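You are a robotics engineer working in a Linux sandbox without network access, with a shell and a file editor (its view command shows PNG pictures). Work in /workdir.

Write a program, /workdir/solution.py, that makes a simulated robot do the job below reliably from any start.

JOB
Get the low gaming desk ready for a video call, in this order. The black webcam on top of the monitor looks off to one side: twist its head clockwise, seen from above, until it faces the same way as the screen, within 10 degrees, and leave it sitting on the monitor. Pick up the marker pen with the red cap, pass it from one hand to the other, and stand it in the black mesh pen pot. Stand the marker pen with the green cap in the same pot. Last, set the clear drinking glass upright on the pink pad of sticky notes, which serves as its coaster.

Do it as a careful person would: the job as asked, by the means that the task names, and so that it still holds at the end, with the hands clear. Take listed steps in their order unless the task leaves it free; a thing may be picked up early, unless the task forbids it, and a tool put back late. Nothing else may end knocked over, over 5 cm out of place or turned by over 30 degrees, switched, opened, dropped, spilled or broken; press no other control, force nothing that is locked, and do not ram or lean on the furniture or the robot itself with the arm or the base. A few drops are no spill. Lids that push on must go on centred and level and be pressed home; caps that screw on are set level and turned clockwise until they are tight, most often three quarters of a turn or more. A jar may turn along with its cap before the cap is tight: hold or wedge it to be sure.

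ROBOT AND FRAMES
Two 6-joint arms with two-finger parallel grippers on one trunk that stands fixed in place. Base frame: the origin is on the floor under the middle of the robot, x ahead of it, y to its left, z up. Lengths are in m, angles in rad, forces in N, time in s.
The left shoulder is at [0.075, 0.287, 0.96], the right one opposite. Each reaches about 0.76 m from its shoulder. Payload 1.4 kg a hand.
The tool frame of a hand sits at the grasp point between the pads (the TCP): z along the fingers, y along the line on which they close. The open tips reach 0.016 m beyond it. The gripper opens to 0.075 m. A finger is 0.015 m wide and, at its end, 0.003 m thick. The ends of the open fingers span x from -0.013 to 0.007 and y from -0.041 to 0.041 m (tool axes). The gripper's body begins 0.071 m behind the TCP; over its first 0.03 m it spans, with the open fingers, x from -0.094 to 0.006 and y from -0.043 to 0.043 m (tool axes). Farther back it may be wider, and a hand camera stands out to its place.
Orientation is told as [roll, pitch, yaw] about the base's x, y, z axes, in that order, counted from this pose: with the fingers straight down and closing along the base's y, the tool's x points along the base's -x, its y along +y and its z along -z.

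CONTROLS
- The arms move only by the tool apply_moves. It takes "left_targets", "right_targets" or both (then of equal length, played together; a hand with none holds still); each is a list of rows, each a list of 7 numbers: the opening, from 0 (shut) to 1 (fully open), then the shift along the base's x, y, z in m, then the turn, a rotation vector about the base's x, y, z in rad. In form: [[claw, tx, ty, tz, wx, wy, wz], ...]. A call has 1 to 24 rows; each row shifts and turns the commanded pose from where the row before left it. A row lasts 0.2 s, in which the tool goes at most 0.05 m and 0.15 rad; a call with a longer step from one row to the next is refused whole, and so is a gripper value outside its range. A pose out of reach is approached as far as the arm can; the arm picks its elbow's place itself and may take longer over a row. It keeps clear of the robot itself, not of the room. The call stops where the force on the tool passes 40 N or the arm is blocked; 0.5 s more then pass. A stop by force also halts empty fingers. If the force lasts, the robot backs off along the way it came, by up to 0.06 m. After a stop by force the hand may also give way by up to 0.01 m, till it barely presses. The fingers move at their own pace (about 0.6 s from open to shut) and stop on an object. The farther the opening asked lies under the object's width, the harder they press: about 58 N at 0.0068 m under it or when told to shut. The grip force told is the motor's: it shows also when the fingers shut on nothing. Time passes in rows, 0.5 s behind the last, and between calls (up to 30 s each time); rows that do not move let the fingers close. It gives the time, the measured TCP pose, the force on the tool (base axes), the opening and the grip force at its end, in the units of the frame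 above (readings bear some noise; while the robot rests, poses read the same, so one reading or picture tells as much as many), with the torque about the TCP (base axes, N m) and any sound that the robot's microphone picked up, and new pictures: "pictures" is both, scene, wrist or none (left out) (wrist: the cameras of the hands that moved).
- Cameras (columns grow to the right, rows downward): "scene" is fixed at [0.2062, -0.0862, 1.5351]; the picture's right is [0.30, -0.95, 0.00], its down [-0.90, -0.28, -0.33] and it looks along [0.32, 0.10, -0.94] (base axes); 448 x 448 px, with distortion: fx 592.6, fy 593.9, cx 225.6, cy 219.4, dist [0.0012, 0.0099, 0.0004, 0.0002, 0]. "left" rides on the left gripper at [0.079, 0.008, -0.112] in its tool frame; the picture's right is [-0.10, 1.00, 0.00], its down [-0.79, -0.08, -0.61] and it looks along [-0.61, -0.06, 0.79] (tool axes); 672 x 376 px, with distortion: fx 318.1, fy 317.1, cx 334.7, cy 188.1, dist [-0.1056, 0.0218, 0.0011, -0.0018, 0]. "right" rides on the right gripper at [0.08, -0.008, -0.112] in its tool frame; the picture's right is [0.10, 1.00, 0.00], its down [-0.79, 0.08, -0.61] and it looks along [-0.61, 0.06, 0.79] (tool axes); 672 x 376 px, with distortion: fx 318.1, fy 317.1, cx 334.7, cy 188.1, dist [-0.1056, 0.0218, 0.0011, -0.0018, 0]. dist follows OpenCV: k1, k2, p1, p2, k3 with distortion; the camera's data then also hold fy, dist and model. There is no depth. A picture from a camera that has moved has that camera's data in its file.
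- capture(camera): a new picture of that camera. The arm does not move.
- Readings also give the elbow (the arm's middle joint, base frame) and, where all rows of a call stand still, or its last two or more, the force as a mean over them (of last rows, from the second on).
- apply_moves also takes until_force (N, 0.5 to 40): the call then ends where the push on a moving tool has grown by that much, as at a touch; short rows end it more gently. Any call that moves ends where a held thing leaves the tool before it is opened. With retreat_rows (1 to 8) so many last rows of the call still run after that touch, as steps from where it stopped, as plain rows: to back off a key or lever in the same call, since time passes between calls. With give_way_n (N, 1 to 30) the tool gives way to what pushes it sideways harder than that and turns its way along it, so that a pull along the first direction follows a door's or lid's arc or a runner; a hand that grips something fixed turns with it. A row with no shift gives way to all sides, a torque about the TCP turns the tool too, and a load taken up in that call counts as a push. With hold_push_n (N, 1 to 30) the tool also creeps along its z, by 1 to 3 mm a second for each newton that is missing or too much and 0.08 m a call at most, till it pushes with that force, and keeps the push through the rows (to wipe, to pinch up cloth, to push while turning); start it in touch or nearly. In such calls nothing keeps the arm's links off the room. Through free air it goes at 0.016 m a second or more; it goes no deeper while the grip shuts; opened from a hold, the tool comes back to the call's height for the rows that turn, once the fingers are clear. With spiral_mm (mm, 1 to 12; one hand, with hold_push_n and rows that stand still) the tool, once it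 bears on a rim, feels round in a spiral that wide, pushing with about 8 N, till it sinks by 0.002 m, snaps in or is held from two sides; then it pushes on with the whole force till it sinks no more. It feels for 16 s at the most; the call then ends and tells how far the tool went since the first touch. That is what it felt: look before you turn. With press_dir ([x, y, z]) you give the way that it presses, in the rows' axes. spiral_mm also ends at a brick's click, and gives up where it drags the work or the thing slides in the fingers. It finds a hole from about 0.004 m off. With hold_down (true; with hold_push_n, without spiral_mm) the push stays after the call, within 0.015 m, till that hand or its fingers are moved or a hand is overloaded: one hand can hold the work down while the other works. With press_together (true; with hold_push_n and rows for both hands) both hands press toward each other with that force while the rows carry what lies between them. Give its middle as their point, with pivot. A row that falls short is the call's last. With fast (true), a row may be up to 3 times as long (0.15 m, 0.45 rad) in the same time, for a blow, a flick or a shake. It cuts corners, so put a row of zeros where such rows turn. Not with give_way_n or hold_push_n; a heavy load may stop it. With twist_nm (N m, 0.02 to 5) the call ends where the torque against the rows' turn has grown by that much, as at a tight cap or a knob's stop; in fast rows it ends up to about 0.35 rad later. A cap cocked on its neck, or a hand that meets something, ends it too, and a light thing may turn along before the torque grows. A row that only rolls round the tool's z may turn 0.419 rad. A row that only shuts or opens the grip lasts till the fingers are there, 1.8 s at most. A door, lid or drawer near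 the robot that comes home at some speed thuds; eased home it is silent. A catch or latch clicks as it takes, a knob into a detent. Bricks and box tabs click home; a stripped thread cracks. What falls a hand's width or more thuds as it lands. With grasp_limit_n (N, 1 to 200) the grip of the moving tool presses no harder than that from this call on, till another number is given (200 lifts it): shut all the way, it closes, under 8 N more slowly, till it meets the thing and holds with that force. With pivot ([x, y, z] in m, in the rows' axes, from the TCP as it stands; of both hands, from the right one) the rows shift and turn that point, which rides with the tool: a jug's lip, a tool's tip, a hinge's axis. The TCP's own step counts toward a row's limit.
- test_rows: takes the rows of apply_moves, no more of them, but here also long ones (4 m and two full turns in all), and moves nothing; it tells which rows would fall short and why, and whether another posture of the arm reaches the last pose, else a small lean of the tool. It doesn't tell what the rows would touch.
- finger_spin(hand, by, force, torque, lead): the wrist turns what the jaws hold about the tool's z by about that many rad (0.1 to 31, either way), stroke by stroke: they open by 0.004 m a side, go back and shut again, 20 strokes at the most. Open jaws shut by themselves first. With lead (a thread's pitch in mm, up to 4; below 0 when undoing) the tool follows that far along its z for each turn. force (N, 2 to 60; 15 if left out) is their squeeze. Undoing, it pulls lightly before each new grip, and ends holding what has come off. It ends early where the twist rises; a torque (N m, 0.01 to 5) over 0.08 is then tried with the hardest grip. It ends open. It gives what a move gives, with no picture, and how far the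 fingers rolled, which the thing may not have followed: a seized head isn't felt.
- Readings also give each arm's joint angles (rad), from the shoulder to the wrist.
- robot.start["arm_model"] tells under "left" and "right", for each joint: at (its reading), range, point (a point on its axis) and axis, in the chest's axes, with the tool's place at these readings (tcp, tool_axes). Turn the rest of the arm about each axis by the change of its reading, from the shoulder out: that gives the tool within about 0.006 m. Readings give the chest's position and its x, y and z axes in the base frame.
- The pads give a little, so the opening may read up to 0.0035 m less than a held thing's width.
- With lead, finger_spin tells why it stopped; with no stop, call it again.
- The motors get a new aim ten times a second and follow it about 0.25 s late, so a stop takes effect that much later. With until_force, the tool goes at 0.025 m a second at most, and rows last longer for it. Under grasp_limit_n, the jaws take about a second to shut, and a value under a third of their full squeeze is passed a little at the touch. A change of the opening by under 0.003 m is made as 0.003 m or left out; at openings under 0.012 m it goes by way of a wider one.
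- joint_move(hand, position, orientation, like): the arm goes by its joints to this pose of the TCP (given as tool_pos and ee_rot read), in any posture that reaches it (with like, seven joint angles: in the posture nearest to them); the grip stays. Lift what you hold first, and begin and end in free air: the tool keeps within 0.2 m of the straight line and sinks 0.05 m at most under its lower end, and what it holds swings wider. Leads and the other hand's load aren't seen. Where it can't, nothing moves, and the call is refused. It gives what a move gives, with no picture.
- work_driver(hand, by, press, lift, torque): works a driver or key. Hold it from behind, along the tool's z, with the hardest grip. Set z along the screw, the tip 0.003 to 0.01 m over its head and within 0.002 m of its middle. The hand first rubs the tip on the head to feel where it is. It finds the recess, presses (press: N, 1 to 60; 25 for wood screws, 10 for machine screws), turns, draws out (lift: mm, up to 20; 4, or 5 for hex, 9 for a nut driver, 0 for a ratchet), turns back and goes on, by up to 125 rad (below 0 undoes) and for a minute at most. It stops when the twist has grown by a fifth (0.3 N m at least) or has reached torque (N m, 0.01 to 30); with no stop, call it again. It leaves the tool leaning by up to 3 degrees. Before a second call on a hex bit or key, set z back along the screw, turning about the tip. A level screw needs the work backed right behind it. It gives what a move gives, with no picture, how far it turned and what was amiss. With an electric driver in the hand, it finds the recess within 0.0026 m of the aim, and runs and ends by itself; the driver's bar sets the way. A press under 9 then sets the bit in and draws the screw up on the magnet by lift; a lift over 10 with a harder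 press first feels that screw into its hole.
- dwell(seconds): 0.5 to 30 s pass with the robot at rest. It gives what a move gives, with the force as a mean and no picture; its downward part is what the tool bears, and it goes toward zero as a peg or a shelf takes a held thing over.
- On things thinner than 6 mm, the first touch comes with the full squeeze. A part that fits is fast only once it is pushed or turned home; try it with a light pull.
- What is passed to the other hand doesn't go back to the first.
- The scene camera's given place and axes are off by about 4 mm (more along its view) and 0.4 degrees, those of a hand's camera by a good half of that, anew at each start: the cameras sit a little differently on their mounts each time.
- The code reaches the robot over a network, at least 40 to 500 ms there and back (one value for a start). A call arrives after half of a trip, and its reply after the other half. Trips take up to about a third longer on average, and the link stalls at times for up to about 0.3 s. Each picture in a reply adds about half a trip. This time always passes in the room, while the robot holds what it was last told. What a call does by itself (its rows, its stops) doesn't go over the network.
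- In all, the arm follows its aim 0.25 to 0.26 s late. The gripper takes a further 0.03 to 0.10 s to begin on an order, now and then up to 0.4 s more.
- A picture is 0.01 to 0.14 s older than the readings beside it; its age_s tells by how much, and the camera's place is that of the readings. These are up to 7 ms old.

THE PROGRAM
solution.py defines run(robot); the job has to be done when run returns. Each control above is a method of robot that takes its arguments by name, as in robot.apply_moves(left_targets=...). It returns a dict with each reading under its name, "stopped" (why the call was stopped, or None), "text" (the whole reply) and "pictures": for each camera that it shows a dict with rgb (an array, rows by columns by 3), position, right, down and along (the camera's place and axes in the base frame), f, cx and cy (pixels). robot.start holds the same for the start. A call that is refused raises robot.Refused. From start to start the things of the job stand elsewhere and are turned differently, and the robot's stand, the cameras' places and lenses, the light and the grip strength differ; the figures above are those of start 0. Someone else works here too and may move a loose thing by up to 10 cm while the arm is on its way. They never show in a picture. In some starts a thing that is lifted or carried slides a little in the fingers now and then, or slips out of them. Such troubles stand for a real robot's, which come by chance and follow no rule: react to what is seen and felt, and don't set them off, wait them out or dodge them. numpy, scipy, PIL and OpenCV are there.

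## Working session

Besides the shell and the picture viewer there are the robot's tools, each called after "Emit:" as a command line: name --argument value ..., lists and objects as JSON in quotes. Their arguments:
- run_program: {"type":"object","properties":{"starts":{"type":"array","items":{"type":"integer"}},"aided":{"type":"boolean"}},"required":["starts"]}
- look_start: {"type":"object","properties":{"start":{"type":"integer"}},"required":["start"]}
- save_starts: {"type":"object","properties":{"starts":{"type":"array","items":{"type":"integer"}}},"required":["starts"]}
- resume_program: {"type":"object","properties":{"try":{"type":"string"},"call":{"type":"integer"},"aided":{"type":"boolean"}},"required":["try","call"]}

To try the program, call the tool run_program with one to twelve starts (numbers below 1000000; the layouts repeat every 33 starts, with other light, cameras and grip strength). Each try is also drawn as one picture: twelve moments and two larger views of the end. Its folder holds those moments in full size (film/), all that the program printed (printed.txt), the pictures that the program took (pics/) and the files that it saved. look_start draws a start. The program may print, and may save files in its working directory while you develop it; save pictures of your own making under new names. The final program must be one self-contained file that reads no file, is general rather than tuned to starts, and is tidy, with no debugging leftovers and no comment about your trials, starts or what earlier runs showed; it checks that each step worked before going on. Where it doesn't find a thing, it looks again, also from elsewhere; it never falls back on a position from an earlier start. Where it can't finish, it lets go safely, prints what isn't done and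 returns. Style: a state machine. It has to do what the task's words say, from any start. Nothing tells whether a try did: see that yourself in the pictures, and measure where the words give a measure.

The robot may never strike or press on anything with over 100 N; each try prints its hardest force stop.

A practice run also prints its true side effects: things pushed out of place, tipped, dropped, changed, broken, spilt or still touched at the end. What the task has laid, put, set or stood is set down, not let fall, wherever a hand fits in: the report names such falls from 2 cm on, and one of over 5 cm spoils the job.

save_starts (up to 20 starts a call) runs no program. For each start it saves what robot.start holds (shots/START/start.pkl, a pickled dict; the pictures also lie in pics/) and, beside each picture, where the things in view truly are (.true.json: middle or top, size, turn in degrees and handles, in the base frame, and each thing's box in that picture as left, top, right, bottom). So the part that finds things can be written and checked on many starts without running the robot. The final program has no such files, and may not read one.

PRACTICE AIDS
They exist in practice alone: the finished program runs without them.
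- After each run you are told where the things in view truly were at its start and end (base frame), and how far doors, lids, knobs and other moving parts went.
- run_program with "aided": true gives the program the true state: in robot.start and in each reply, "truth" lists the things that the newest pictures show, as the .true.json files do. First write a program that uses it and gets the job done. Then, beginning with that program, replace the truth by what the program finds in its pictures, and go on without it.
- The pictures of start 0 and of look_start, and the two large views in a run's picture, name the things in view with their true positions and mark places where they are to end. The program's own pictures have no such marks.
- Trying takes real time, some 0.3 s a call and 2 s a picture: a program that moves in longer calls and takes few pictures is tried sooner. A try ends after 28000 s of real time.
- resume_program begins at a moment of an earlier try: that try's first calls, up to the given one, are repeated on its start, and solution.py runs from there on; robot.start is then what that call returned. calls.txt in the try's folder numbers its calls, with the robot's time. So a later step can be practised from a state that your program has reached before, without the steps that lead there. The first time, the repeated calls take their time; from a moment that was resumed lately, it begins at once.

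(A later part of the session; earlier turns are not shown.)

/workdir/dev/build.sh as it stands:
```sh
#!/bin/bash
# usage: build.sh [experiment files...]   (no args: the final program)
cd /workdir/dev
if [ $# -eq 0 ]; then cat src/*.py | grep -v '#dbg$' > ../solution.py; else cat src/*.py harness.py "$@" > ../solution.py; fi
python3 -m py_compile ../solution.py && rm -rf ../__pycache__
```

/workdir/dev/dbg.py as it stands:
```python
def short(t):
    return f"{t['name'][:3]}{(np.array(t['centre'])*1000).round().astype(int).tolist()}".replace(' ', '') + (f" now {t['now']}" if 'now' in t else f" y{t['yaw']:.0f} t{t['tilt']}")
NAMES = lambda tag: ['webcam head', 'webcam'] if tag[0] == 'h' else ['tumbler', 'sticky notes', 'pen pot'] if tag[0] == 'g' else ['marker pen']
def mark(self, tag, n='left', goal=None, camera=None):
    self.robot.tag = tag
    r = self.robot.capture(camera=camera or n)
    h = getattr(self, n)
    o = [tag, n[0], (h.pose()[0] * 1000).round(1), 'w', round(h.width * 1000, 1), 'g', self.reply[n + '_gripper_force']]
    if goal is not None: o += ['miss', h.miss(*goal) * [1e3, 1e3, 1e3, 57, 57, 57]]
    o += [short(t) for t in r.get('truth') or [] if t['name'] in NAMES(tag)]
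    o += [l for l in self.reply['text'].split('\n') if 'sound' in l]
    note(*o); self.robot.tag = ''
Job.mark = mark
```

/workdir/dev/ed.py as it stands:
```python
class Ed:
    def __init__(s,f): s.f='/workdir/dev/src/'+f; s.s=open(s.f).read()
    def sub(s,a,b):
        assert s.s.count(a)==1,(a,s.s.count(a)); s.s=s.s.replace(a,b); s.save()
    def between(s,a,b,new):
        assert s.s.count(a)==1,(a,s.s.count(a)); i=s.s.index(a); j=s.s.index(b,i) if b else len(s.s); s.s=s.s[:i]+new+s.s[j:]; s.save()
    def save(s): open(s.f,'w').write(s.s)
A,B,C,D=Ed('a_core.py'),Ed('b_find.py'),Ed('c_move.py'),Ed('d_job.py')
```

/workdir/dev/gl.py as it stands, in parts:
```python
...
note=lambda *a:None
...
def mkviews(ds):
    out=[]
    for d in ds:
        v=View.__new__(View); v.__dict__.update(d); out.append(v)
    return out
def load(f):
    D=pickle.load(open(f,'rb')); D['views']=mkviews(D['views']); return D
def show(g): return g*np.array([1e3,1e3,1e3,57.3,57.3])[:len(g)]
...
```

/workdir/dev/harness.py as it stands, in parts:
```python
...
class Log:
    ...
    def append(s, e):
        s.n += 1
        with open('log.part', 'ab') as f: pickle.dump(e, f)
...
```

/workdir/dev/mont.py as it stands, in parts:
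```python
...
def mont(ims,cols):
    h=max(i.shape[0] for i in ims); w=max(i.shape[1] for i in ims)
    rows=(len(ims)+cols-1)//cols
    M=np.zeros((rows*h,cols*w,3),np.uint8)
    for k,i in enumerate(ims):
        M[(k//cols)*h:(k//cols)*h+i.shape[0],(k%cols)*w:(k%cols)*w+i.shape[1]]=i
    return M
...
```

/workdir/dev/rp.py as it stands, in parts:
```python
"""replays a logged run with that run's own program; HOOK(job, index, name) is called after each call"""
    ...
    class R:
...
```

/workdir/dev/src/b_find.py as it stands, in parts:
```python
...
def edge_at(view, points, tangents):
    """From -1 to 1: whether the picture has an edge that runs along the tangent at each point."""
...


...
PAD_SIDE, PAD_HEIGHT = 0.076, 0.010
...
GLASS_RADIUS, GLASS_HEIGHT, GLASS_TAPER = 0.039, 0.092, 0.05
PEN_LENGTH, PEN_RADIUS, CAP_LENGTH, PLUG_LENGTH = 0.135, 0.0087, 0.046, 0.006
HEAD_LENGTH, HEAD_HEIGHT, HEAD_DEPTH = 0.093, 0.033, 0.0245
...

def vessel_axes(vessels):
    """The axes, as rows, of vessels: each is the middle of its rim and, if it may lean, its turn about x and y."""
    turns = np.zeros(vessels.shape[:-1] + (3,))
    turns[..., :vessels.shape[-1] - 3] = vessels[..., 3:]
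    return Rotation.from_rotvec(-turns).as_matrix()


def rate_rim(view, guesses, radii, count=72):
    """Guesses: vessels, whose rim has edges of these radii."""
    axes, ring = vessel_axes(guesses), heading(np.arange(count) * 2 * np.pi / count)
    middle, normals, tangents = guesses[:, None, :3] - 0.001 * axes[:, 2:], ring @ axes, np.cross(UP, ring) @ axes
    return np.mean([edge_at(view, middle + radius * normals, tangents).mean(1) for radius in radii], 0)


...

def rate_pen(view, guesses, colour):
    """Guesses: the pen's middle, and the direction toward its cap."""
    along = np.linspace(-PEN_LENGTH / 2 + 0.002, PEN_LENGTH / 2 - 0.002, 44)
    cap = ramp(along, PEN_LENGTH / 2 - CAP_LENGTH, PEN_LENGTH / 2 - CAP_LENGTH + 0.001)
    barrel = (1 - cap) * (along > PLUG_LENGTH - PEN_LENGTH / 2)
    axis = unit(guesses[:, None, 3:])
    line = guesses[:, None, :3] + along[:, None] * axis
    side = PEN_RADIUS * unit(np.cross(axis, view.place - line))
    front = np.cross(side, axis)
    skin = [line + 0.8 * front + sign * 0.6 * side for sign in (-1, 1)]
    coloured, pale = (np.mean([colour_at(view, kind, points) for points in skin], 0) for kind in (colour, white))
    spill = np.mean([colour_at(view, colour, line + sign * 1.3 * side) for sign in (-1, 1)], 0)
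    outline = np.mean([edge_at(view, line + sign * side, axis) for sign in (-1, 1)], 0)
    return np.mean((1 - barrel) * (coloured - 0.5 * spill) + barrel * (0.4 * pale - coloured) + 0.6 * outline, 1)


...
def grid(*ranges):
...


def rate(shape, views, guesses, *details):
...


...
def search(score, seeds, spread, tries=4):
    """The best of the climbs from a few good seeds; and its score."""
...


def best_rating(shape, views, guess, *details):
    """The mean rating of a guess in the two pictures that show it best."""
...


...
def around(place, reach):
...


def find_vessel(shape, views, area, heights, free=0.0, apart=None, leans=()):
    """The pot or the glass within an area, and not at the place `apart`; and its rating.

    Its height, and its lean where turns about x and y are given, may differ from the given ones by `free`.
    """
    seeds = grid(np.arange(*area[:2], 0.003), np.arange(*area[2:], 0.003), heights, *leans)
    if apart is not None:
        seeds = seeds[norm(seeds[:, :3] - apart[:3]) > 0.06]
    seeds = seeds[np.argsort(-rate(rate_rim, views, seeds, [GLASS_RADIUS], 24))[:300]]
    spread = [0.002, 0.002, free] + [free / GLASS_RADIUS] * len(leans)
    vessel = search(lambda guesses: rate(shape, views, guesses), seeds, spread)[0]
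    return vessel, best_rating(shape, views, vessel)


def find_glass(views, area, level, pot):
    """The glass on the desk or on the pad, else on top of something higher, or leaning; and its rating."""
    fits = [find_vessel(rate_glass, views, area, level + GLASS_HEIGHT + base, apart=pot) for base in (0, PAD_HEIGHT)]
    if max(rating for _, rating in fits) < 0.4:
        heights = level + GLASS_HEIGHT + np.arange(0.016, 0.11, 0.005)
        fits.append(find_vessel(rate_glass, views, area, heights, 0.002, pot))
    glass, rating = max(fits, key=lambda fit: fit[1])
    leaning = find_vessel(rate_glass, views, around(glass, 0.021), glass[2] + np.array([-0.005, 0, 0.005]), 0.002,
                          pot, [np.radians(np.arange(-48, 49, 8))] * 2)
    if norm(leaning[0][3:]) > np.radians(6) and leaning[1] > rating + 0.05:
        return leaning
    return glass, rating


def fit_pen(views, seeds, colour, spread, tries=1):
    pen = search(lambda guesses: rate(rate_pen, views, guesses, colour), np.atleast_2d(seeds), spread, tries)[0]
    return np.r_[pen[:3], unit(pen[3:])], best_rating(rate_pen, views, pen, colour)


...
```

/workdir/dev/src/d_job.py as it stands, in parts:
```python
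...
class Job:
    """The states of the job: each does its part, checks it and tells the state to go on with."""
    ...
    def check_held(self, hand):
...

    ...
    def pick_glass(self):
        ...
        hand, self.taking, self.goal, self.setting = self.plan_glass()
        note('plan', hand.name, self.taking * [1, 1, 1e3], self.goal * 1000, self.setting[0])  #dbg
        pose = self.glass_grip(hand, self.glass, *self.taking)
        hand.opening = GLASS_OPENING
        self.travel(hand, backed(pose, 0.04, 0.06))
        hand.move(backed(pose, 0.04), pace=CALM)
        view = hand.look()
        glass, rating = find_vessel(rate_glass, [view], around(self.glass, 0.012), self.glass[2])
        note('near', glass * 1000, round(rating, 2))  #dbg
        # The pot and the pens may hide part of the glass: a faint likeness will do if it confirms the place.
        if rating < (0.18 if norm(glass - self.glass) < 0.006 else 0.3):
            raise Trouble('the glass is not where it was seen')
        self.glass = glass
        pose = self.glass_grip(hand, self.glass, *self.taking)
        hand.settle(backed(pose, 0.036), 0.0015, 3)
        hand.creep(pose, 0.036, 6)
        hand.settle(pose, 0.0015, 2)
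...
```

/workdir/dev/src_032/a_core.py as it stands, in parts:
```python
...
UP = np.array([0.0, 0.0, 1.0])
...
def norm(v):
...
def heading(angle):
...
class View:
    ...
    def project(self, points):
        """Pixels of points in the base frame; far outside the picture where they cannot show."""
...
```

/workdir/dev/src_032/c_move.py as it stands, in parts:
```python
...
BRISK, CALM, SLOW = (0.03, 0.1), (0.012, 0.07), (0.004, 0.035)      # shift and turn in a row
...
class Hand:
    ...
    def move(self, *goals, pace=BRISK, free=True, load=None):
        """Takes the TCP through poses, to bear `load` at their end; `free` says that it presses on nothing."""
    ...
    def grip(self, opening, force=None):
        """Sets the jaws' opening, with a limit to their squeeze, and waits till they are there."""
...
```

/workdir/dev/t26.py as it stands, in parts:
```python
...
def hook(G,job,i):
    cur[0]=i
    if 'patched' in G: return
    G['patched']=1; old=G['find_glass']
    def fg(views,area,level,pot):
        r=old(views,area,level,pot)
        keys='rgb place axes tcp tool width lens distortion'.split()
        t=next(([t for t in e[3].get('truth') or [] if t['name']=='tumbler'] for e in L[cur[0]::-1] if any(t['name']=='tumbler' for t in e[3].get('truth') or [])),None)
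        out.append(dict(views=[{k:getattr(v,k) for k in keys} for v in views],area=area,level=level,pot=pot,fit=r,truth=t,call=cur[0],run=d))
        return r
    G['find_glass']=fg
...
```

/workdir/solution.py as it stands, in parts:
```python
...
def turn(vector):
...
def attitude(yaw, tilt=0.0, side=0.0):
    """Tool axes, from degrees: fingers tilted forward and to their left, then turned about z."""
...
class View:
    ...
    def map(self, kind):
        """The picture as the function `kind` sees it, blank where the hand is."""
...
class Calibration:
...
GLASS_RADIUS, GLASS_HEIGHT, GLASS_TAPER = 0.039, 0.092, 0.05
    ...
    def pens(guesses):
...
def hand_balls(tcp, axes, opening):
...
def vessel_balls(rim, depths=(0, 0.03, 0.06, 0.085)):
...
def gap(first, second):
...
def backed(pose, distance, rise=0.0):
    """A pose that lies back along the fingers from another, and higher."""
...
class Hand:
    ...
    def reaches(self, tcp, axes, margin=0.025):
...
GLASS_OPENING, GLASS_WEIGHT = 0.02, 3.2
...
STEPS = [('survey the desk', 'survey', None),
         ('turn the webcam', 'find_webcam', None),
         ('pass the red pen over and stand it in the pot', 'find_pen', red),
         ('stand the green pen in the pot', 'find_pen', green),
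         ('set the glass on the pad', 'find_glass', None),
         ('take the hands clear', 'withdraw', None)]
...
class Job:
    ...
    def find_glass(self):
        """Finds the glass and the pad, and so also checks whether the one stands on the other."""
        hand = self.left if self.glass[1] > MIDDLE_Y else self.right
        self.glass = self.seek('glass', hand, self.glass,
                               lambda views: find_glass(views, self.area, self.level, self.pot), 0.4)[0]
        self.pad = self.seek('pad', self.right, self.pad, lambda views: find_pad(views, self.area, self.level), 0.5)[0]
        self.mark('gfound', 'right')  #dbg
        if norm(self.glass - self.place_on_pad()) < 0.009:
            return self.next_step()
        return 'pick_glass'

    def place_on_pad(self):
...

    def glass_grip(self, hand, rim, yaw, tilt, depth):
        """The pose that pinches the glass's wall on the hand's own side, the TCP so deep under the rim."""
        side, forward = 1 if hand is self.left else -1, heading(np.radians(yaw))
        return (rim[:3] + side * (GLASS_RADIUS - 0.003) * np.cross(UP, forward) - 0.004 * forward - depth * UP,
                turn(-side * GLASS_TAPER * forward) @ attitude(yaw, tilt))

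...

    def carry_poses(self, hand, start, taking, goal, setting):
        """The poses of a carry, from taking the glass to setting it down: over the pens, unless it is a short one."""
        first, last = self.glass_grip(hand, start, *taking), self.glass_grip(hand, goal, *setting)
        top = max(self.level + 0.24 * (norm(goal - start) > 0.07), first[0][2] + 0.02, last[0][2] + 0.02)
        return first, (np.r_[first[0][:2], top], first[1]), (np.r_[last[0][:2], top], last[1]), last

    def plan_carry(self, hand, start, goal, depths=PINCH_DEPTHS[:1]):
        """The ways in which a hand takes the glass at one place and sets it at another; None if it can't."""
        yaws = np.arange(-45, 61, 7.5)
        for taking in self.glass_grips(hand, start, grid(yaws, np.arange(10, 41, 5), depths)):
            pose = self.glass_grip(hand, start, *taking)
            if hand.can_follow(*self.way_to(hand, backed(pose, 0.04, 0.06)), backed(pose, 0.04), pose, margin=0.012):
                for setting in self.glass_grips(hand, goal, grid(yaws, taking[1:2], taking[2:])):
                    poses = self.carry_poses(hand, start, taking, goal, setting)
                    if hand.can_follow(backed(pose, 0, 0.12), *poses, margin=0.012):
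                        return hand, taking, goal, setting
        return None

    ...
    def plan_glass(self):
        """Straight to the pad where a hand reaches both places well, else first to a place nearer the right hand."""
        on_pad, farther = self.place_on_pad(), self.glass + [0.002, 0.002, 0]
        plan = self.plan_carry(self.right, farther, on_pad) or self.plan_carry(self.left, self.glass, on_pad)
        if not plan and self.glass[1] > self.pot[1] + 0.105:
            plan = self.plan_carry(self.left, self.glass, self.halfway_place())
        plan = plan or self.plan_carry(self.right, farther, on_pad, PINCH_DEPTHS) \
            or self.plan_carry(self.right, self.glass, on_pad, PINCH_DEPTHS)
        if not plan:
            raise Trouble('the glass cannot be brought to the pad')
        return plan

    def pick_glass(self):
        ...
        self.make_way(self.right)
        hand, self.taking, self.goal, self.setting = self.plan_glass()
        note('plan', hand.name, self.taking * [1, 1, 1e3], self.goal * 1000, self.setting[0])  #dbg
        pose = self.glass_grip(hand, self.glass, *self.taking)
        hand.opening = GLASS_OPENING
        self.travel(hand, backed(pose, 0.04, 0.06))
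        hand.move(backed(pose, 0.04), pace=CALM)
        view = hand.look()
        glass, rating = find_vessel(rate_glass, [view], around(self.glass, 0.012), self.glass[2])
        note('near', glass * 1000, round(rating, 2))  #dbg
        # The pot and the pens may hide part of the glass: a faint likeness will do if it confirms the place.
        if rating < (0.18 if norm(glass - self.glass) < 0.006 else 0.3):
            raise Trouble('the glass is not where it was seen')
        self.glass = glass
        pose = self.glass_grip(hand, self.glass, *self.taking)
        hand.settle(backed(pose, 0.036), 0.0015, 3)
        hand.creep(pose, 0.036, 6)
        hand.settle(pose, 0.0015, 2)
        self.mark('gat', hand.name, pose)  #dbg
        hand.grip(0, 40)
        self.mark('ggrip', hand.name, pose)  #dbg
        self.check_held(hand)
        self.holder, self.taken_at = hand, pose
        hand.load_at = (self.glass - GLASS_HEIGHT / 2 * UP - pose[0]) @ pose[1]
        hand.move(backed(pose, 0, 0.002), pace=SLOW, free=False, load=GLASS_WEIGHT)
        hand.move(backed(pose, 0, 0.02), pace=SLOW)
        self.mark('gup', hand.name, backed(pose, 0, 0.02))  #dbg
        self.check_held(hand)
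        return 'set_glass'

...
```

```bash
cd /workdir/dev; python3 - <<'EOF'
exec(open('ed.py').read())
B.between('''def rate_rim(view, guesses, radii, count=72):''', '''    return np.mean([edge_at(view, middle + radius * normals''', '''def rate_rim(view, guesses, radii, depth=0.001, count=72):
    """Guesses: vessels that have round edges of these radii, at their rim or deeper down."""
    axes, ring = vessel_axes(guesses), heading(np.arange(count) * 2 * np.pi / count)
    middle, normals, tangents = guesses[:, None, :3] - depth * axes[:, 2:], ring @ axes, np.cross(UP, ring) @ axes
''')
B.sub('[GLASS_RADIUS], 24))', '[GLASS_RADIUS], 0.001, 24))')
B.sub('''def rate_pen(view, guesses, colour):''', '''def rate_rings(view, guesses):
    """Rates glasses by their rim and the two edges of their thick foot, which tell best how they lean."""
    return 0.5 * rate_rim(view, guesses, [GLASS_RADIUS - 0.002, GLASS_RADIUS]) \\
        + 0.25 * sum(rate_rim(view, guesses, [radius], depth) for radius, depth in GLASS_FOOT)


def rate_pen(view, guesses, colour):''')
B.sub('''PEN_LENGTH, PEN_RADIUS, CAP''', '''GLASS_FOOT = [(0.0325, 0.08), (0.035, 0.089)]       # its edges' radius, and their depth under the rim
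PEN_LENGTH, PEN_RADIUS, CAP''')
B.between('''def find_glass(views, area, level, pot):''', '''def fit_pen(views, seeds''', '''def fit_lean(views, glass):
    """A leaning glass near the place of an upright one, if that fits clearly better; else the upright one."""
    rough = find_vessel(rate_rings, views, around(glass, 0.021), glass[2] + np.array([-0.005, 0, 0.005]), 0.002,
                        leans=[np.radians(np.arange(-48, 49, 8))] * 2)[0]
    seeds = rough + grid([0], [0], [-0.003, 0, 0.003], *[np.radians(np.arange(-24, 25, 2))] * 2)
    leaning, rating = search(lambda guesses: rate(rate_rings, views, guesses), seeds, [0.001] * 3 + [0.02] * 2)
    leans = norm(leaning[3:]) > np.radians(6) and rating > rate(rate_rings, views, glass)[0] + 0.03
    return leaning if leans else glass


def find_glass(views, area, level, pot):
    """The glass on the desk or on the pad, else on top of something higher; and its rating."""
    fits = [find_vessel(rate_glass, views, area, level + GLASS_HEIGHT + base, apart=pot) for base in (0, PAD_HEIGHT)]
    if max(rating for _, rating in fits) < 0.4:
        heights = level + GLASS_HEIGHT + np.arange(0.016, 0.11, 0.005)
        fits.append(find_vessel(rate_glass, views, area, heights, 0.002, pot))
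    glass = fit_lean(views, max(fits, key=lambda fit: fit[1])[0])
    return glass, best_rating(rate_glass, views, glass)


''')
EOF
cat > t31.py <<'EOF'
from gl import *
import glob
def test(name,W,g,r):
    t=time.time()
    rough = find_vessel(rate_rings, W, around(g, 0.021), g[2] + np.array([-0.005, 0, 0.005]), 0.002, leans=[np.radians(np.arange(-48, 49, 8))] * 2)[0]
    seeds = rough + grid([0], [0], [-0.003, 0, 0.003], *[np.radians(np.arange(-24, 25, 2))] * 2)
    h, rating = search(lambda guesses: rate(rate_rings, W, guesses), seeds, [0.001] * 3 + [0.02] * 2)
    return name,len(W),round(r,2),show(rough)[3:],show(h-np.r_[g,0,0]),round(rating,2),round(rating-rate(rate_rings,W,g)[0],2),round(best_rating(rate_glass,W,h),2),round(time.time()-t,1)
for f in ('037_start70033','038_start40'):
    D=load(f'/workdir/runs/{f}/glass.pkl'); V=D['views']
    for sub in ([0,1],[0,1,2],[3,4],[3,4,5]):
        W=[V[i] for i in sub]
        g,r=find_vessel(rate_glass,W,D['area'],D['level']+GLASS_HEIGHT,apart=D['pot'])
        print(*test(f[9:],W,g,r))
R=[]
for f in sorted(glob.glob('gd/*.pkl')):
    for D in pickle.load(open(f,'rb')):
        R.append(test(D['run'][9:],mkviews(D['views']),*D['fit']))
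for r in sorted(R,key=lambda r:-norm(r[4][3:]))[:6]: print(*r)
print('max gain',max(r[6] for r in R))
EOF
python3 t31.py
```

```text
70033 2 0.5 [ -0.6 -11.6] [ -0.2  -0.5   1.6  -0.6 -11.6] 0.49 0.13 0.38 1.2
70033 3 0.5 [ -0.9 -11.7] [ -0.2   0.9   2.7  -0.9 -11.7] 0.48 0.18 0.51 1.7
70033 2 0.54 [ -0.2 -11.7] [ -2.1  -0.6   0.9  -0.1 -11.8] 0.49 0.13 0.43 1.1
70033 3 0.55 [  0.1 -12. ] [ -2.5  -1.8   3.6   0.1 -12. ] 0.49 0.17 0.64 1.7
40 2 0.44 [ -5.9 -32.9] [ -3.6   2.7   2.3  -6.  -32.9] 0.53 0.24 0.62 1.2
40 3 0.44 [ -5.8 -33. ] [ -4.    2.2   2.9  -5.8 -33.1] 0.52 0.28 0.61 1.7
40 2 0.43 [ -3.7 -32.4] [ -5.3  -0.5   1.5  -3.6 -32.4] 0.52 0.25 0.61 1.1
40 3 0.42 [ -4.  -33.1] [ -6.   -2.2   3.7  -4.  -33.1] 0.5 0.28 0.6 1.7
73 2 0.64 [1.3 0.7] [ 1.1 -0.3 -2.6  1.3  0.7] 0.59 0.02 0.64 1.2
48 2 0.64 [ 1.  -0.7] [-0.6 -0.5  0.9  1.  -0.7] 0.58 0.01 0.64 1.2
75 2 0.62 [ 1.2 -0.3] [ 0.  -0.1 -0.6  1.2 -0.3] 0.57 0.02 0.62 1.2
41 2 0.58 [ 0.2 -1.1] [-0.6 -0.7 -2.5  0.3 -1.2] 0.44 0.02 0.61 1.1
51 2 0.63 [1.2 0.1] [-1.1 -1.1  2.1  1.2  0. ] 0.55 0.01 0.61 1.2
45 2 0.58 [1.1 0.5] [ 0.1 -0.8  0.1  1.1  0.5] 0.55 0.01 0.57 1.2
max gain 0.03
```

```bash
cd /workdir/dev; python3 - <<'EOF'
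exec(open('ed.py').read())
B.between('''def fit_lean(views, glass):''', '''def fit_pen(views, seeds''', '''def find_glass(views, area, level, pot):
    """The glass on the desk, on the pad or on something higher, leaning if that fits clearly better; and its rating."""
    fits = [find_vessel(rate_glass, views, area, level + GLASS_HEIGHT + base, apart=pot) for base in (0, PAD_HEIGHT)]
    if max(rating for _, rating in fits) < 0.4:
        heights = level + GLASS_HEIGHT + np.arange(0.016, 0.11, 0.005)
        fits.append(find_vessel(rate_glass, views, area, heights, 0.002, pot))
    upright = max(fits, key=lambda fit: fit[1])
    leaning = find_vessel(rate_rings, views, around(upright[0], 0.021), upright[0][2] + np.array([-0.005, 0, 0.005]),
                          0.002, leans=[np.radians(np.arange(-48, 49, 8))] * 2)
    gain = rate(rate_rings, views, leaning[0])[0] - rate(rate_rings, views, upright[0])[0]
    return leaning if norm(leaning[0][3:]) > np.radians(5) and gain > 0.04 else upright


''')
B.sub('''def vessel_axes(vessels):
    """The axes, as rows, of vessels: each is the middle of its rim and, if it may lean, its turn about x and y."""''',
'''def leans(vessel):
    """A vessel is told by the middle of its rim, and one that leans also by its turn about x and y."""
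    return len(vessel) > 3


def vessel_axes(vessels):
    """The axes of vessels, as rows.\"""''')
B.sub('apart=None, leans=()):', 'apart=None, turns=()):')
B.sub('heights, *leans)', 'heights, *turns)')
B.sub('* len(leans)', '* len(turns)')
B.sub('0.002, leans=[np', '0.002, turns=[np')
D.sub("if norm(self.glass - self.place_on_pad()) < 0.009:", "if not leans(self.glass) and norm(self.glass - self.place_on_pad()) < 0.009:")
D.between('''    def glass_grip(self, hand, rim, yaw, tilt, depth):''', '''    def carry_poses(''', '''    def glass_grip(self, hand, glass, yaw, tilt, depth):
        """The pose that pinches the glass's wall on the hand's own side, the TCP so deep under the rim."""
        side, forward, lean = 1 if hand is self.left else -1, heading(np.radians(yaw)), vessel_axes(glass).T
        spot = side * (GLASS_RADIUS - 0.003) * np.cross(UP, forward) - 0.004 * forward - depth * UP
        return glass[:3] + lean @ spot, lean @ turn(-side * GLASS_TAPER * forward) @ attitude(yaw, tilt)

    def glass_grips(self, hand, glass, ways):
        """Those of the ways to pinch the glass at a place that a hand reaches, the best first."""
        things = np.vstack([vessel_balls(self.pot), *map(pen_balls, self.pens.values())])
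        poses = [self.glass_grip(hand, glass, *way) for way in ways]
        rooms = np.array([min(gap(hand_balls(*backed(pose, back), GLASS_OPENING), things) for back in (0, 0.015, 0.03))
                          for pose in poses])
        merits = np.minimum(rooms, 0.015) - 5e-5 * np.abs(ways[:, 0]) - 1e-4 * np.abs(ways[:, 1] - 30) + 2 * ways[:, 2]
        return (ways[i] for i in np.argsort(-merits) if rooms[i] > 0.002 and hand.reaches(*poses[i], 0.012))

''')
D.sub("(norm(goal - start) > 0.07)", "(norm(goal - start[:3]) > 0.07)")
D.sub('''        yaws = np.arange(-45, 61, 7.5)
        for taking in self.glass_grips(hand, start, grid(yaws, np.arange(10, 41, 5), depths)):''', '''        yaws, tilts = np.arange(-45, 61, 7.5), np.arange(-15 if leans(start) else 10, 41, 5)
        for taking in self.glass_grips(hand, start, grid(yaws, tilts, depths)):''')
D.sub("self.glass + [0.002, 0.002, 0]", "np.r_[self.glass[:2] + 0.002, self.glass[2:]]")
D.sub("if not plan and self.glass[1] > self.pot[1] + 0.105:", "if not plan and (leans(self.glass) or self.glass[1] > self.pot[1] + 0.105):")
D.sub("find_vessel(rate_glass, [view], around(self.glass, 0.012), self.glass[2])", "find_vessel(rate_glass, [view], around(self.glass, 0.012), self.glass[2], turns=self.glass[3:])")
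D.sub("(self.glass - GLASS_HEIGHT / 2 * UP - pose[0]) @ pose[1]", "(self.glass[:3] - GLASS_HEIGHT / 2 * vessel_axes(self.glass)[2] - pose[0]) @ pose[1]")
EOF
cat > x9.py <<'EOF'
# resumed after a slip: survey again, find the potted pens, then go on with the glass
STEPS[1:4] = [('red', 'check_pen', red), ('green', 'check_pen', green)]
EOF
./build.sh; awk 'length>120' ../solution.py; ./build.sh dbg.py x9.py
```

```text
(no output)
```

Emit:
resume_program --try "035_start70033" --call 394 --aided true

```text
start 70033: the program ran to its end; ended at 798 s after 405 calls; force stops 0; side effects: none; picture: runs/039_start70033/film.png
truly, at the start (base frame, m): webcam head middle [0.513, 0.096, 0.739], turned to 40.0 degrees (shut -60.0, open 60.0); marker pen middle [0.293, 0.09, 0.409], turned -90.0 degrees; pen pot middle [0.29, -0.043, 0.357], turned -99.0 degrees; marker pen middle [0.317, 0.09, 0.409], turned -90.0 degrees; tumbler middle [0.305, 0.09, 0.354], turned -90.0 degrees; sticky notes middle [0.305, -0.145, 0.313], turned -90.0 degrees; webcam middle [0.519, 0.096, 0.695], turned -90.0 degrees
truly, at the end (base frame, m): webcam head middle [0.513, 0.095, 0.739], turned to -1.0 degrees (shut -60.0, open 60.0); marker pen middle [0.283, -0.046, 0.374], turned 160.0 degrees; pen pot middle [0.29, -0.043, 0.357], turned -99.0 degrees; marker pen middle [0.29, -0.027, 0.376], turned 159.0 degrees; tumbler middle [0.302, -0.141, 0.364], turned -121.0 degrees; sticky notes middle [0.305, -0.145, 0.313], turned -90.0 degrees; webcam middle [0.519, 0.095, 0.695], turned -90.0 degrees; headset middle [0.357, 0.303, 0.37], turned -90.0 degrees; monitor screen middle [0.511, 0.04, 0.524], turned to -0.2 degrees (shut -4.0, open 15.0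); menu mouse button middle [0.408, -0.263, 0.334], slid to -0.0 (shut 0.0, open 0.001); scroll wheel middle [0.414, -0.247, 0.334], turned to 0.0 degrees (shut 0.0, open 360.0); main mouse button middle [0.414, -0.231, 0.334], slid to -0.0 (shut 0.0, open 0.001); forward mouse button middle [0.391, -0.212, 0.33], slid to -0.0 (shut 0.0, open 0.001); headset volume wheel middle [0.304, 0.224, 0.336], turned to 120.0 degrees (shut 0.0, open 240.0); mouse middle [0.379, -0.242, 0.329], turned -99.0 degrees; control key middle [0.384, 0.191, 0.332], slid to -0.0 (shut 0.0, open 0.004)
truly, parts that move: webcam head turns from -60 (shut) to 60 (open) degrees: 40 at the start, -1 to 40 on the way, -1 at the end; monitor screen turns from -4 (shut) to 15 (open) degrees: -0.2 at the start, -0.2 to -0.2 on the way, -0.2 at the end; menu mouse button slides from 0 (shut) to 1 (open) mm: -0 at the start, -0 to -0 on the way, -0 at the end; scroll wheel turns from 0 (shut) to 360 (open) degrees: -0 at the start, -0 to -0 on the way, 0 at the end; headset volume wheel turns from 0 (shut) to 240 (open) degrees: 120 at the start, 120 to 120 on the way, 120 at the end; main mouse button slides from 0 (shut) to 1 (open) mm: -0 at the start, -0 to -0 on the way, -0 at the end; control key slides from 0 (shut) to 4 (open) mm: -0 at the start, -0 to -0 on the way, -0 at the end; keypad enter key slides from 0 (shut) to 4 (open) mm: -0 at the start, -0 to -0 on the way, -0 at the end
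The job is done.
```

Emit:
resume_program --try "023_start40" --call 347 --aided true

```text
start 40: the program ran to its end; ended at 746 s after 224 calls; force stops 0; side effects: none; picture: runs/040_start40/film.png
truly, at the start (base frame, m): webcam head middle [0.513, 0.096, 0.739], turned to 40.0 degrees (shut -60.0, open 60.0); marker pen middle [0.293, 0.09, 0.409], turned -90.0 degrees; pen pot middle [0.29, -0.043, 0.357], turned -99.0 degrees; marker pen middle [0.317, 0.09, 0.409], turned -90.0 degrees; tumbler middle [0.305, 0.09, 0.354], turned -90.0 degrees; sticky notes middle [0.305, -0.145, 0.313], turned -90.0 degrees; webcam middle [0.519, 0.096, 0.695], turned -90.0 degrees
truly, at the end (base frame, m): webcam head middle [0.512, 0.093, 0.739], turned to -0.9 degrees (shut -60.0, open 60.0); marker pen middle [0.283, -0.048, 0.374], turned 165.0 degrees; pen pot middle [0.29, -0.043, 0.357], turned -99.0 degrees; marker pen middle [0.285, -0.027, 0.376], turned 166.0 degrees; tumbler middle [0.305, -0.143, 0.364], turned -79.0 degrees; sticky notes middle [0.305, -0.145, 0.313], turned -90.0 degrees; webcam middle [0.519, 0.094, 0.695], turned -91.0 degrees; headset middle [0.357, 0.303, 0.37], turned -90.0 degrees; monitor screen middle [0.511, 0.039, 0.524], turned to -0.2 degrees (shut -4.0, open 15.0); menu mouse button middle [0.408, -0.263, 0.334], slid to -0.0 (shut 0.0, open 0.001); scroll wheel middle [0.414, -0.247, 0.334], turned to -0.0 degrees (shut 0.0, open 360.0); main mouse button middle [0.414, -0.231, 0.334], slid to -0.0 (shut 0.0, open 0.001); mouse middle [0.379, -0.242, 0.329], turned -99.0 degrees; headset volume wheel middle [0.304, 0.224, 0.336], turned to 120.0 degrees (shut 0.0, open 240.0);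 lamp plug middle [0.209, 0.54, 0.5], turned -6.0 degrees; control key middle [0.384, 0.191, 0.332], slid to -0.0 (shut 0.0, open 0.004)
truly, parts that move: webcam head turns from -60 (shut) to 60 (open) degrees: 40 at the start, -0.9 to 40 on the way, -0.9 at the end; monitor screen turns from -4 (shut) to 15 (open) degrees: -0.2 at the start, -0.2 to -0.2 on the way, -0.2 at the end; menu mouse button slides from 0 (shut) to 1 (open) mm: -0 at the start, -0 to -0 on the way, -0 at the end; scroll wheel turns from 0 (shut) to 360 (open) degrees: -0 at the start, -0 to -0 on the way, -0 at the end; main mouse button slides from 0 (shut) to 1 (open) mm: -0 at the start, -0 to -0 on the way, -0 at the end; headset volume wheel turns from 0 (shut) to 240 (open) degrees: 120 at the start, 120 to 120 on the way, 120 at the end; back mouse button slides from 0 (shut) to 1 (open) mm: -0 at the start, -0 to -0 on the way, -0 at the end; forward mouse button slides from 0 (shut) to 1 (open) mm: -0 at the start, -0 to -0 on the way, -0 at the end
The job is done.
```

```bash
cd /workdir/runs; for r in 039_start70033 040_start40; do echo "== $r"; grep -E "^(seek glass|plan|near|gat|ggrip|gup|ghover|gdown|grest|gout|TROUBLE|SHORT)" $r/notes.txt | sed 's/pen\[[^]]*\] y[-0-9]* t[0-9]* //; s/sti\[.*//' | cut -c1-200; done
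```

```text
== 039_start70033
seek glass [287.1  44.1 406.5] [ -1.1 -12.4] 0.45
plan left [-7.5 20.   7. ] [291.7  54.8 404.2] 0.0
near [ 289.8   44.   406.5  -19.3 -215.7] 0.5
gat l [291.6  80.7 398.6] w 19.8 g 0.1 miss [ 0.5 -0.6  0.5 -0.1  0.2 -0.2] tum[324,40,361] y-92 t13 
ggrip l [289.6  83.7 396.8] w 5.1 g 50.9 miss [ 2.5 -3.6  2.3 -0.3 -0.7  0.1] tum[321,43,361] y-93 t13 
gup l [294.   78.9 420. ] w 5.1 g 50.9 miss [-1.9  1.2 -0.8  0.6  0.1 -0.1] tum[325,38,384] y-93 t14 
ghover l [287.8  89.5 418.5] w 4.8 g 50.7 miss [-0.   1.3 -1.3  0.4 -0.2  0.2] tum[316,50,381] y-85 t3 
gdown l [287.9  90.1 397.8] w 4.8 g 50.8 miss [-0.2  0.7 -0.6 -0.   0.1 -0.2] tum[318,51,360] y-84 t3 
grest l [281.1  98.  393.6] w 4.8 g 51.0 miss [ 6.7 -7.2  4.2 -1.1 -1.1  0. ] tum[310,58,355] y-84 t1 
gout l [280.1  94.4 495.3] w 16.0 g 0.1 tum[310,57,354] y-84 t0 
seek glass [285.9  60.5 404.2] [] 0.57
plan right [60. 30. -3.] [ 277.7 -141.   414.2] 15.0
near [284.2  57.6 404.2] 0.49
gat r [314.2  35.3 406.5] w 20.5 g 0.1 miss [-0.8  0.8  0.7 -0.1  0.1  0. ] tum[310,57,354] y-84 t0 
ggrip r [315.7  35.3 406.7] w 4.2 g 48.9 miss [-2.3  0.8  0.5  0.1  0.4  0.2] tum[310,57,355] y-83 t0 
gup r [316.6  39.3 428.3] w 4.2 g 48.8 miss [-3.2 -3.2 -1.  -0.5  0.4  0.2] tum[307,61,375] y-83 t1 
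ghover r [ 284.6 -175.4  438.3] w 4.2 g 49.4 miss [-1.5 -1.3 -1.1  0.4  0.5  0.4] tum[310,-135,386] y-128 t2 
gdown r [ 284.  -176.8  417.5] w 4.2 g 49.1 miss [-0.8  0.  -0.2  0.1  0.2  0.1] tum[309,-136,366] y-128 t2 
grest r [ 282.8 -175.9  416.6] w 4.2 g 49.3 miss [ 0.4 -0.8  0.9  0.1 -0.  -0.2] tum[309,-136,365] y-128 t2 
gout r [ 274.3 -179.4  514.9] w 15.4 g 0.1 tum[310,-136,364] y-128 t0 
seek glass [ 282.8 -133.6  414.2] [] 0.63
plan right [ 0. 25.  7.] [ 275.9 -141.7  414.2] 0.0
near [ 279.2 -133.9  414.2] 0.61
gat r [ 274.4 -170.8  407.9] w 19.8 g 0.0 miss [ 0.8  0.9 -0.7  0.2 -0.   0.2] tum[310,-136,364] y-128 t0 
ggrip r [ 274.6 -172.   407.5] w 4.5 g 49.0 miss [ 0.6  2.1 -0.3  0.2 -0.2  0.1] tum[306,-136,365] y-121 t1 
gup r [ 282.2 -166.9  429.5] w 4.5 g 48.4 miss [-7.  -3.  -2.3 -0.6  0.7  0.1] tum[312,-131,387] y-121 t2 
ghover r [ 268.8 -178.   426.3] w 4.5 g 48.2 miss [ 3.1  0.3  0.9 -0.  -0.4  0.1] tum[300,-140,384] y-121 t2 
gdown r [ 271.6 -176.8  408.1] w 4.5 g 48.3 miss [ 0.2 -0.8 -0.9 -0.2  0.1 -0.3] tum[302,-141,365] y-121 t2 
grest r [ 271.3 -177.2  407.2] w 4.5 g 49.4 miss [ 0.6 -0.4  0.9 -0.2 -0.1  0. ] tum[302,-141,365] y-121 t2 
gout r [ 264.5 -177.2  506.2] w 15.4 g 0.1 tum[302,-141,364] y-121 t0 
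seek glass [ 273.4 -138.3  414.2] [] 0.64
== 040_start40
seek glass [ 345.5 -157.9  420.4] [  7. -40.] 0.26
seek glass [317.7 169.5 403.5] [52.3  0.6] 0.37
seek glass [316.3 169.9 401.1] [53.7 -0.2] 0.37
seek glass [323.4 179.6 389.3] [57.3 -7.3] 0.37
seek glass [ 257.4 -111.4  403.9] [] 0.23
seek glass [281.5  39.5 405.4] [ -5.3 -32.4] 0.43
plan left [ 0. -5.  7.] [291.3  54.8 403.9] 0.0
near [ 277.    41.   405.4  -91.8 -565.7] 0.46
gat l [277.8  76.  393.8] w 19.8 g 0.2 miss [ 0.5  0.1  0.5  0.1 -0.3  0.1] tum[332,31,365] y-74 t36 
ggrip l [278.   76.4 393.8] w 6.0 g 46.7 miss [ 0.2 -0.2  0.5 -0.  -0.2  0.2] tum[331,31,365] y-71 t33 
gup l [282.   73.1 416.5] w 6.0 g 46.8 miss [-3.7  3.1 -2.3  0.9  0.8 -0.2] tum[334,30,387] y-71 t34 
ghover l [286.1  89.9 416.9] w 6.0 g 46.5 miss [ 1.3  0.9  0.   0.2 -0.2 -0.1] tum[319,49,373] y-66 t1 
gdown l [289.2  88.9 400.7] w 5.4 g 44.2 miss [-1.9  1.9 -3.8 -0.2 -0.3  0.2] tum[319,49,356] y-67 t3 
grest l [289.1  89.7 399.7] w 5.4 g 43.6 miss [-1.8  1.   1.  -0.2 -0.1  0.2] tum[319,50,356] y-67 t3 
gout l [289.5  92.6 500.3] w 16.5 g 0.1 tum[317,50,354] y-67 t0 
seek glass [290.7  56.  403.9] [] 0.6
plan right [60. 35.  7.] [ 277.4 -141.6  413.9] 37.5
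near [290.7  49.6 403.9] 0.42
gat r [319.2  27.2 396.4] w 20.1 g 0.1 miss [ 0.7  0.9  0.5 -0.1 -0.   0.3] tum[317,50,354] y-67 t0 
ggrip r [319.   29.1 396.2] w 5.1 g 49.4 miss [ 0.9 -0.9  0.7 -0.  -0.1  0.4] tum[313,46,355] y-57 t0 
gup r [323.4  32.7 418.4] w 5.1 g 49.8 miss [-3.5 -4.6 -1.5 -0.9  0.7 -0.1] tum[315,50,375] y-56 t1 
ghover r [ 298.7 -171.4  425.7] w 5.1 g 49.2 miss [-2.6 -1.3  1.3 -0.1  0.3 -0. ] tum[306,-141,384] y-79 t1 
gdown r [ 297.5 -172.5  407.7] w 5.1 g 49.7 miss [-1.4 -0.1 -0.8  0.1  0.2 -0. ] tum[305,-143,366] y-79 t1 
grest r [ 295.8 -173.5  406.1] w 5.1 g 49.2 miss [ 0.3  0.9  1.6  0.1 -0.3  0.3] tum[304,-143,365] y-79 t1 
gout r [ 286.6 -180.5  502.7] w 16.2 g 0.0 tum[305,-143,364] y-79 t0 
seek glass [ 276.9 -141.   413.9] [] 0.6
```

```bash
cd /workdir/dev; mkdir -p gl2; sed -e "s#G\['patched'\]=1;#G['patched']=1; job.steps[1:4]=[('red','check_pen',G['red']),('green','check_pen',G['green'])];#" -e "s#gd/#gl2/#" t26.py > t32.py; (echo 039_start70033; echo 040_start40) | OMP_NUM_THREADS=1 OPENBLAS_NUM_THREADS=1 xargs -P2 -n1 python3 t32.py; cat > t33.py <<'EOF'
from gl import *
ims=[]
true=np.r_[0.2815,0.0395,0.4054,np.radians([-5.3,-32.4])]
for D in pickle.load(open('gl2/040_start40.pkl','rb'))[:6]:
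    V=mkviews(D['views']); g=D['fit'][0]
    f=lambda s,g:[round(float(s(v,g[None])[0]),2) for v in V]
    print(show(g),'rings',f(rate_rings,g),'glass',f(rate_glass,g),'| true rings',f(rate_rings,true),'glass',f(rate_glass,true))
    im=cv2.resize((255*(V[-1].rgb[:,:,::-1]/255.)**0.7).astype(np.uint8),None,fx=0.66,fy=0.66,interpolation=cv2.INTER_AREA)
    for p in V[-1].project(g[:3]+GLASS_RADIUS*heading(np.arange(24)*np.pi/12)@vessel_axes(g)): cv2.circle(im,tuple((p*0.66).astype(int).tolist()),1,(0,255,255),-1)
    ims.append(im)
cv2.imwrite('a.png',mont(ims,3))
EOF
python3 t33.py
```

```text
The job is done.
039_start70033 4
The job is done.
040_start40 8
[ 345.5 -157.9  420.4    7.   -40. ] rings [0.28, 0.24] glass [0.21, 0.24] | true rings [0.42, 0.38] glass [0.41, 0.47]
[317.7 169.5 403.5  52.3   0.6] rings [0.28, 0.32, 0.41] glass [0.34, 0.36, 0.37] | true rings [0.42, 0.38, 0.28] glass [0.41, 0.47, 0.23]
[316.3 169.9 401.1  53.7  -0.2] rings [0.33, 0.4, 0.26] glass [0.38, 0.37, 0.3] | true rings [0.38, 0.28, 0.48] glass [0.47, 0.23, 0.64]
[323.4 179.6 389.3  57.3  -7.3] rings [0.52, 0.22, 0.0] glass [0.64, 0.18, 0.0] | true rings [0.3, 0.48, 0.14] glass [0.24, 0.63, 0.13]
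[ 257.4 -111.4  403.9] rings [0.15, 0.2, 0.18] glass [0.2, 0.24, 0.23] | true rings [0.48, 0.13, 0.28] glass [0.63, 0.13, 0.31]
[281.5  39.5 405.4  -5.3 -32.4] rings [0.13, 0.28, 0.57] glass [0.13, 0.31, 0.58] | true rings [0.13, 0.28, 0.57] glass [0.13, 0.31, 0.58]
```

View /workdir/dev/a.png

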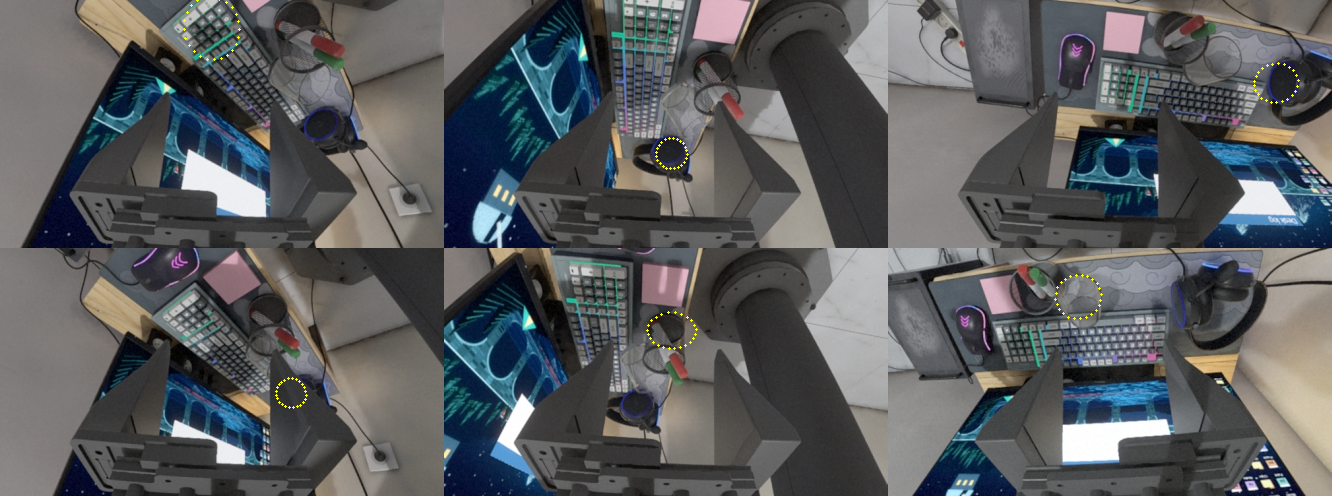

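```bash
cd /workdir/dev; python3 - <<'EOF'
exec(open('ed.py').read())
B.sub("turns=[np.radians(np.arange(-48, 49, 8))] * 2)", "turns=[np.radians(np.arange(-40, 41, 8))] * 2)")
B.sub("return leaning if norm(leaning[0][3:]) > np.radians(5) and gain > 0.04 else upright", "return leaning if 5 < np.degrees(norm(leaning[0][3:])) < 45 and gain > 0.04 else upright")
D.sub("note('near', glass * 1000, round(rating, 2))", "note('near', glass[:3] * 1000, round(rating, 2))")
EOF
cat > t34.py <<'EOF'
from gl import *
for f in ('gl2/040_start40.pkl','gl2/039_start70033.pkl'):
    for D in pickle.load(open(f,'rb')):
        g,r=find_glass(mkviews(D['views']),D['area'],D['level'],D['pot']); print(show(g),round(r,2))
EOF
python3 t34.py
cat > x10.py <<'EOF'
# fault injection: the grip on the glass goes slack once, somewhere on the long carry
del STEPS[1]
old_set = Job.set_glass; done = []
def set_glass(self):
    hand = self.holder
    if done or norm(self.goal - self.glass[:3]) < 0.07 or hand is self.left: return old_set(self)
    done.append(1)
    t = {t['name']: t for t in self.robot.start['truth']}
    pot = tuple(int(round(v * 1000)) for v in t['pen pot']['centre'][:2]) if 'pen pot' in t else None
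    mode = {(355, -88): 'B', (348, -88): 'C', (352, -100): 'D'}.get(pot, 'A')
    print('mode', mode, pot)
    first, up, over, last = self.carry_poses(hand, self.glass, self.taking, self.goal, self.setting)
    way = {'A': [backed(first, 0, 0.06)], 'B': [up], 'C': [up, ((up[0] + over[0]) / 2, over[1])], 'D': [up, over]}[mode]
    hand.move(*way, pace=CALM)
    hand.grip(0, 1); hand.grip(0.012); hand.grip(0, 40)
    self.check_held(hand)
Job.set_glass = set_glass
EOF
./build.sh dbg.py x10.py
```

```text
[ 345.5 -157.9  420.4    7.   -40. ] 0.26
[315.  193.5 403.9] 0.29
[318.9 183.4 403.9] 0.25
[311.9 187.7 401.3   1.2 -17.2] 0.28
[ 257.4 -111.4  403.9] 0.23
[281.5  39.5 405.4  -5.3 -32.4] 0.43
[290.7  56.  403.9] 0.6
[ 276.9 -141.   413.9] 0.6
[287.1  44.1 406.5  -1.1 -12.4] 0.45
[285.9  60.5 404.2] 0.57
[ 282.8 -133.6  414.2] 0.63
[ 273.4 -138.3  414.2] 0.64
```

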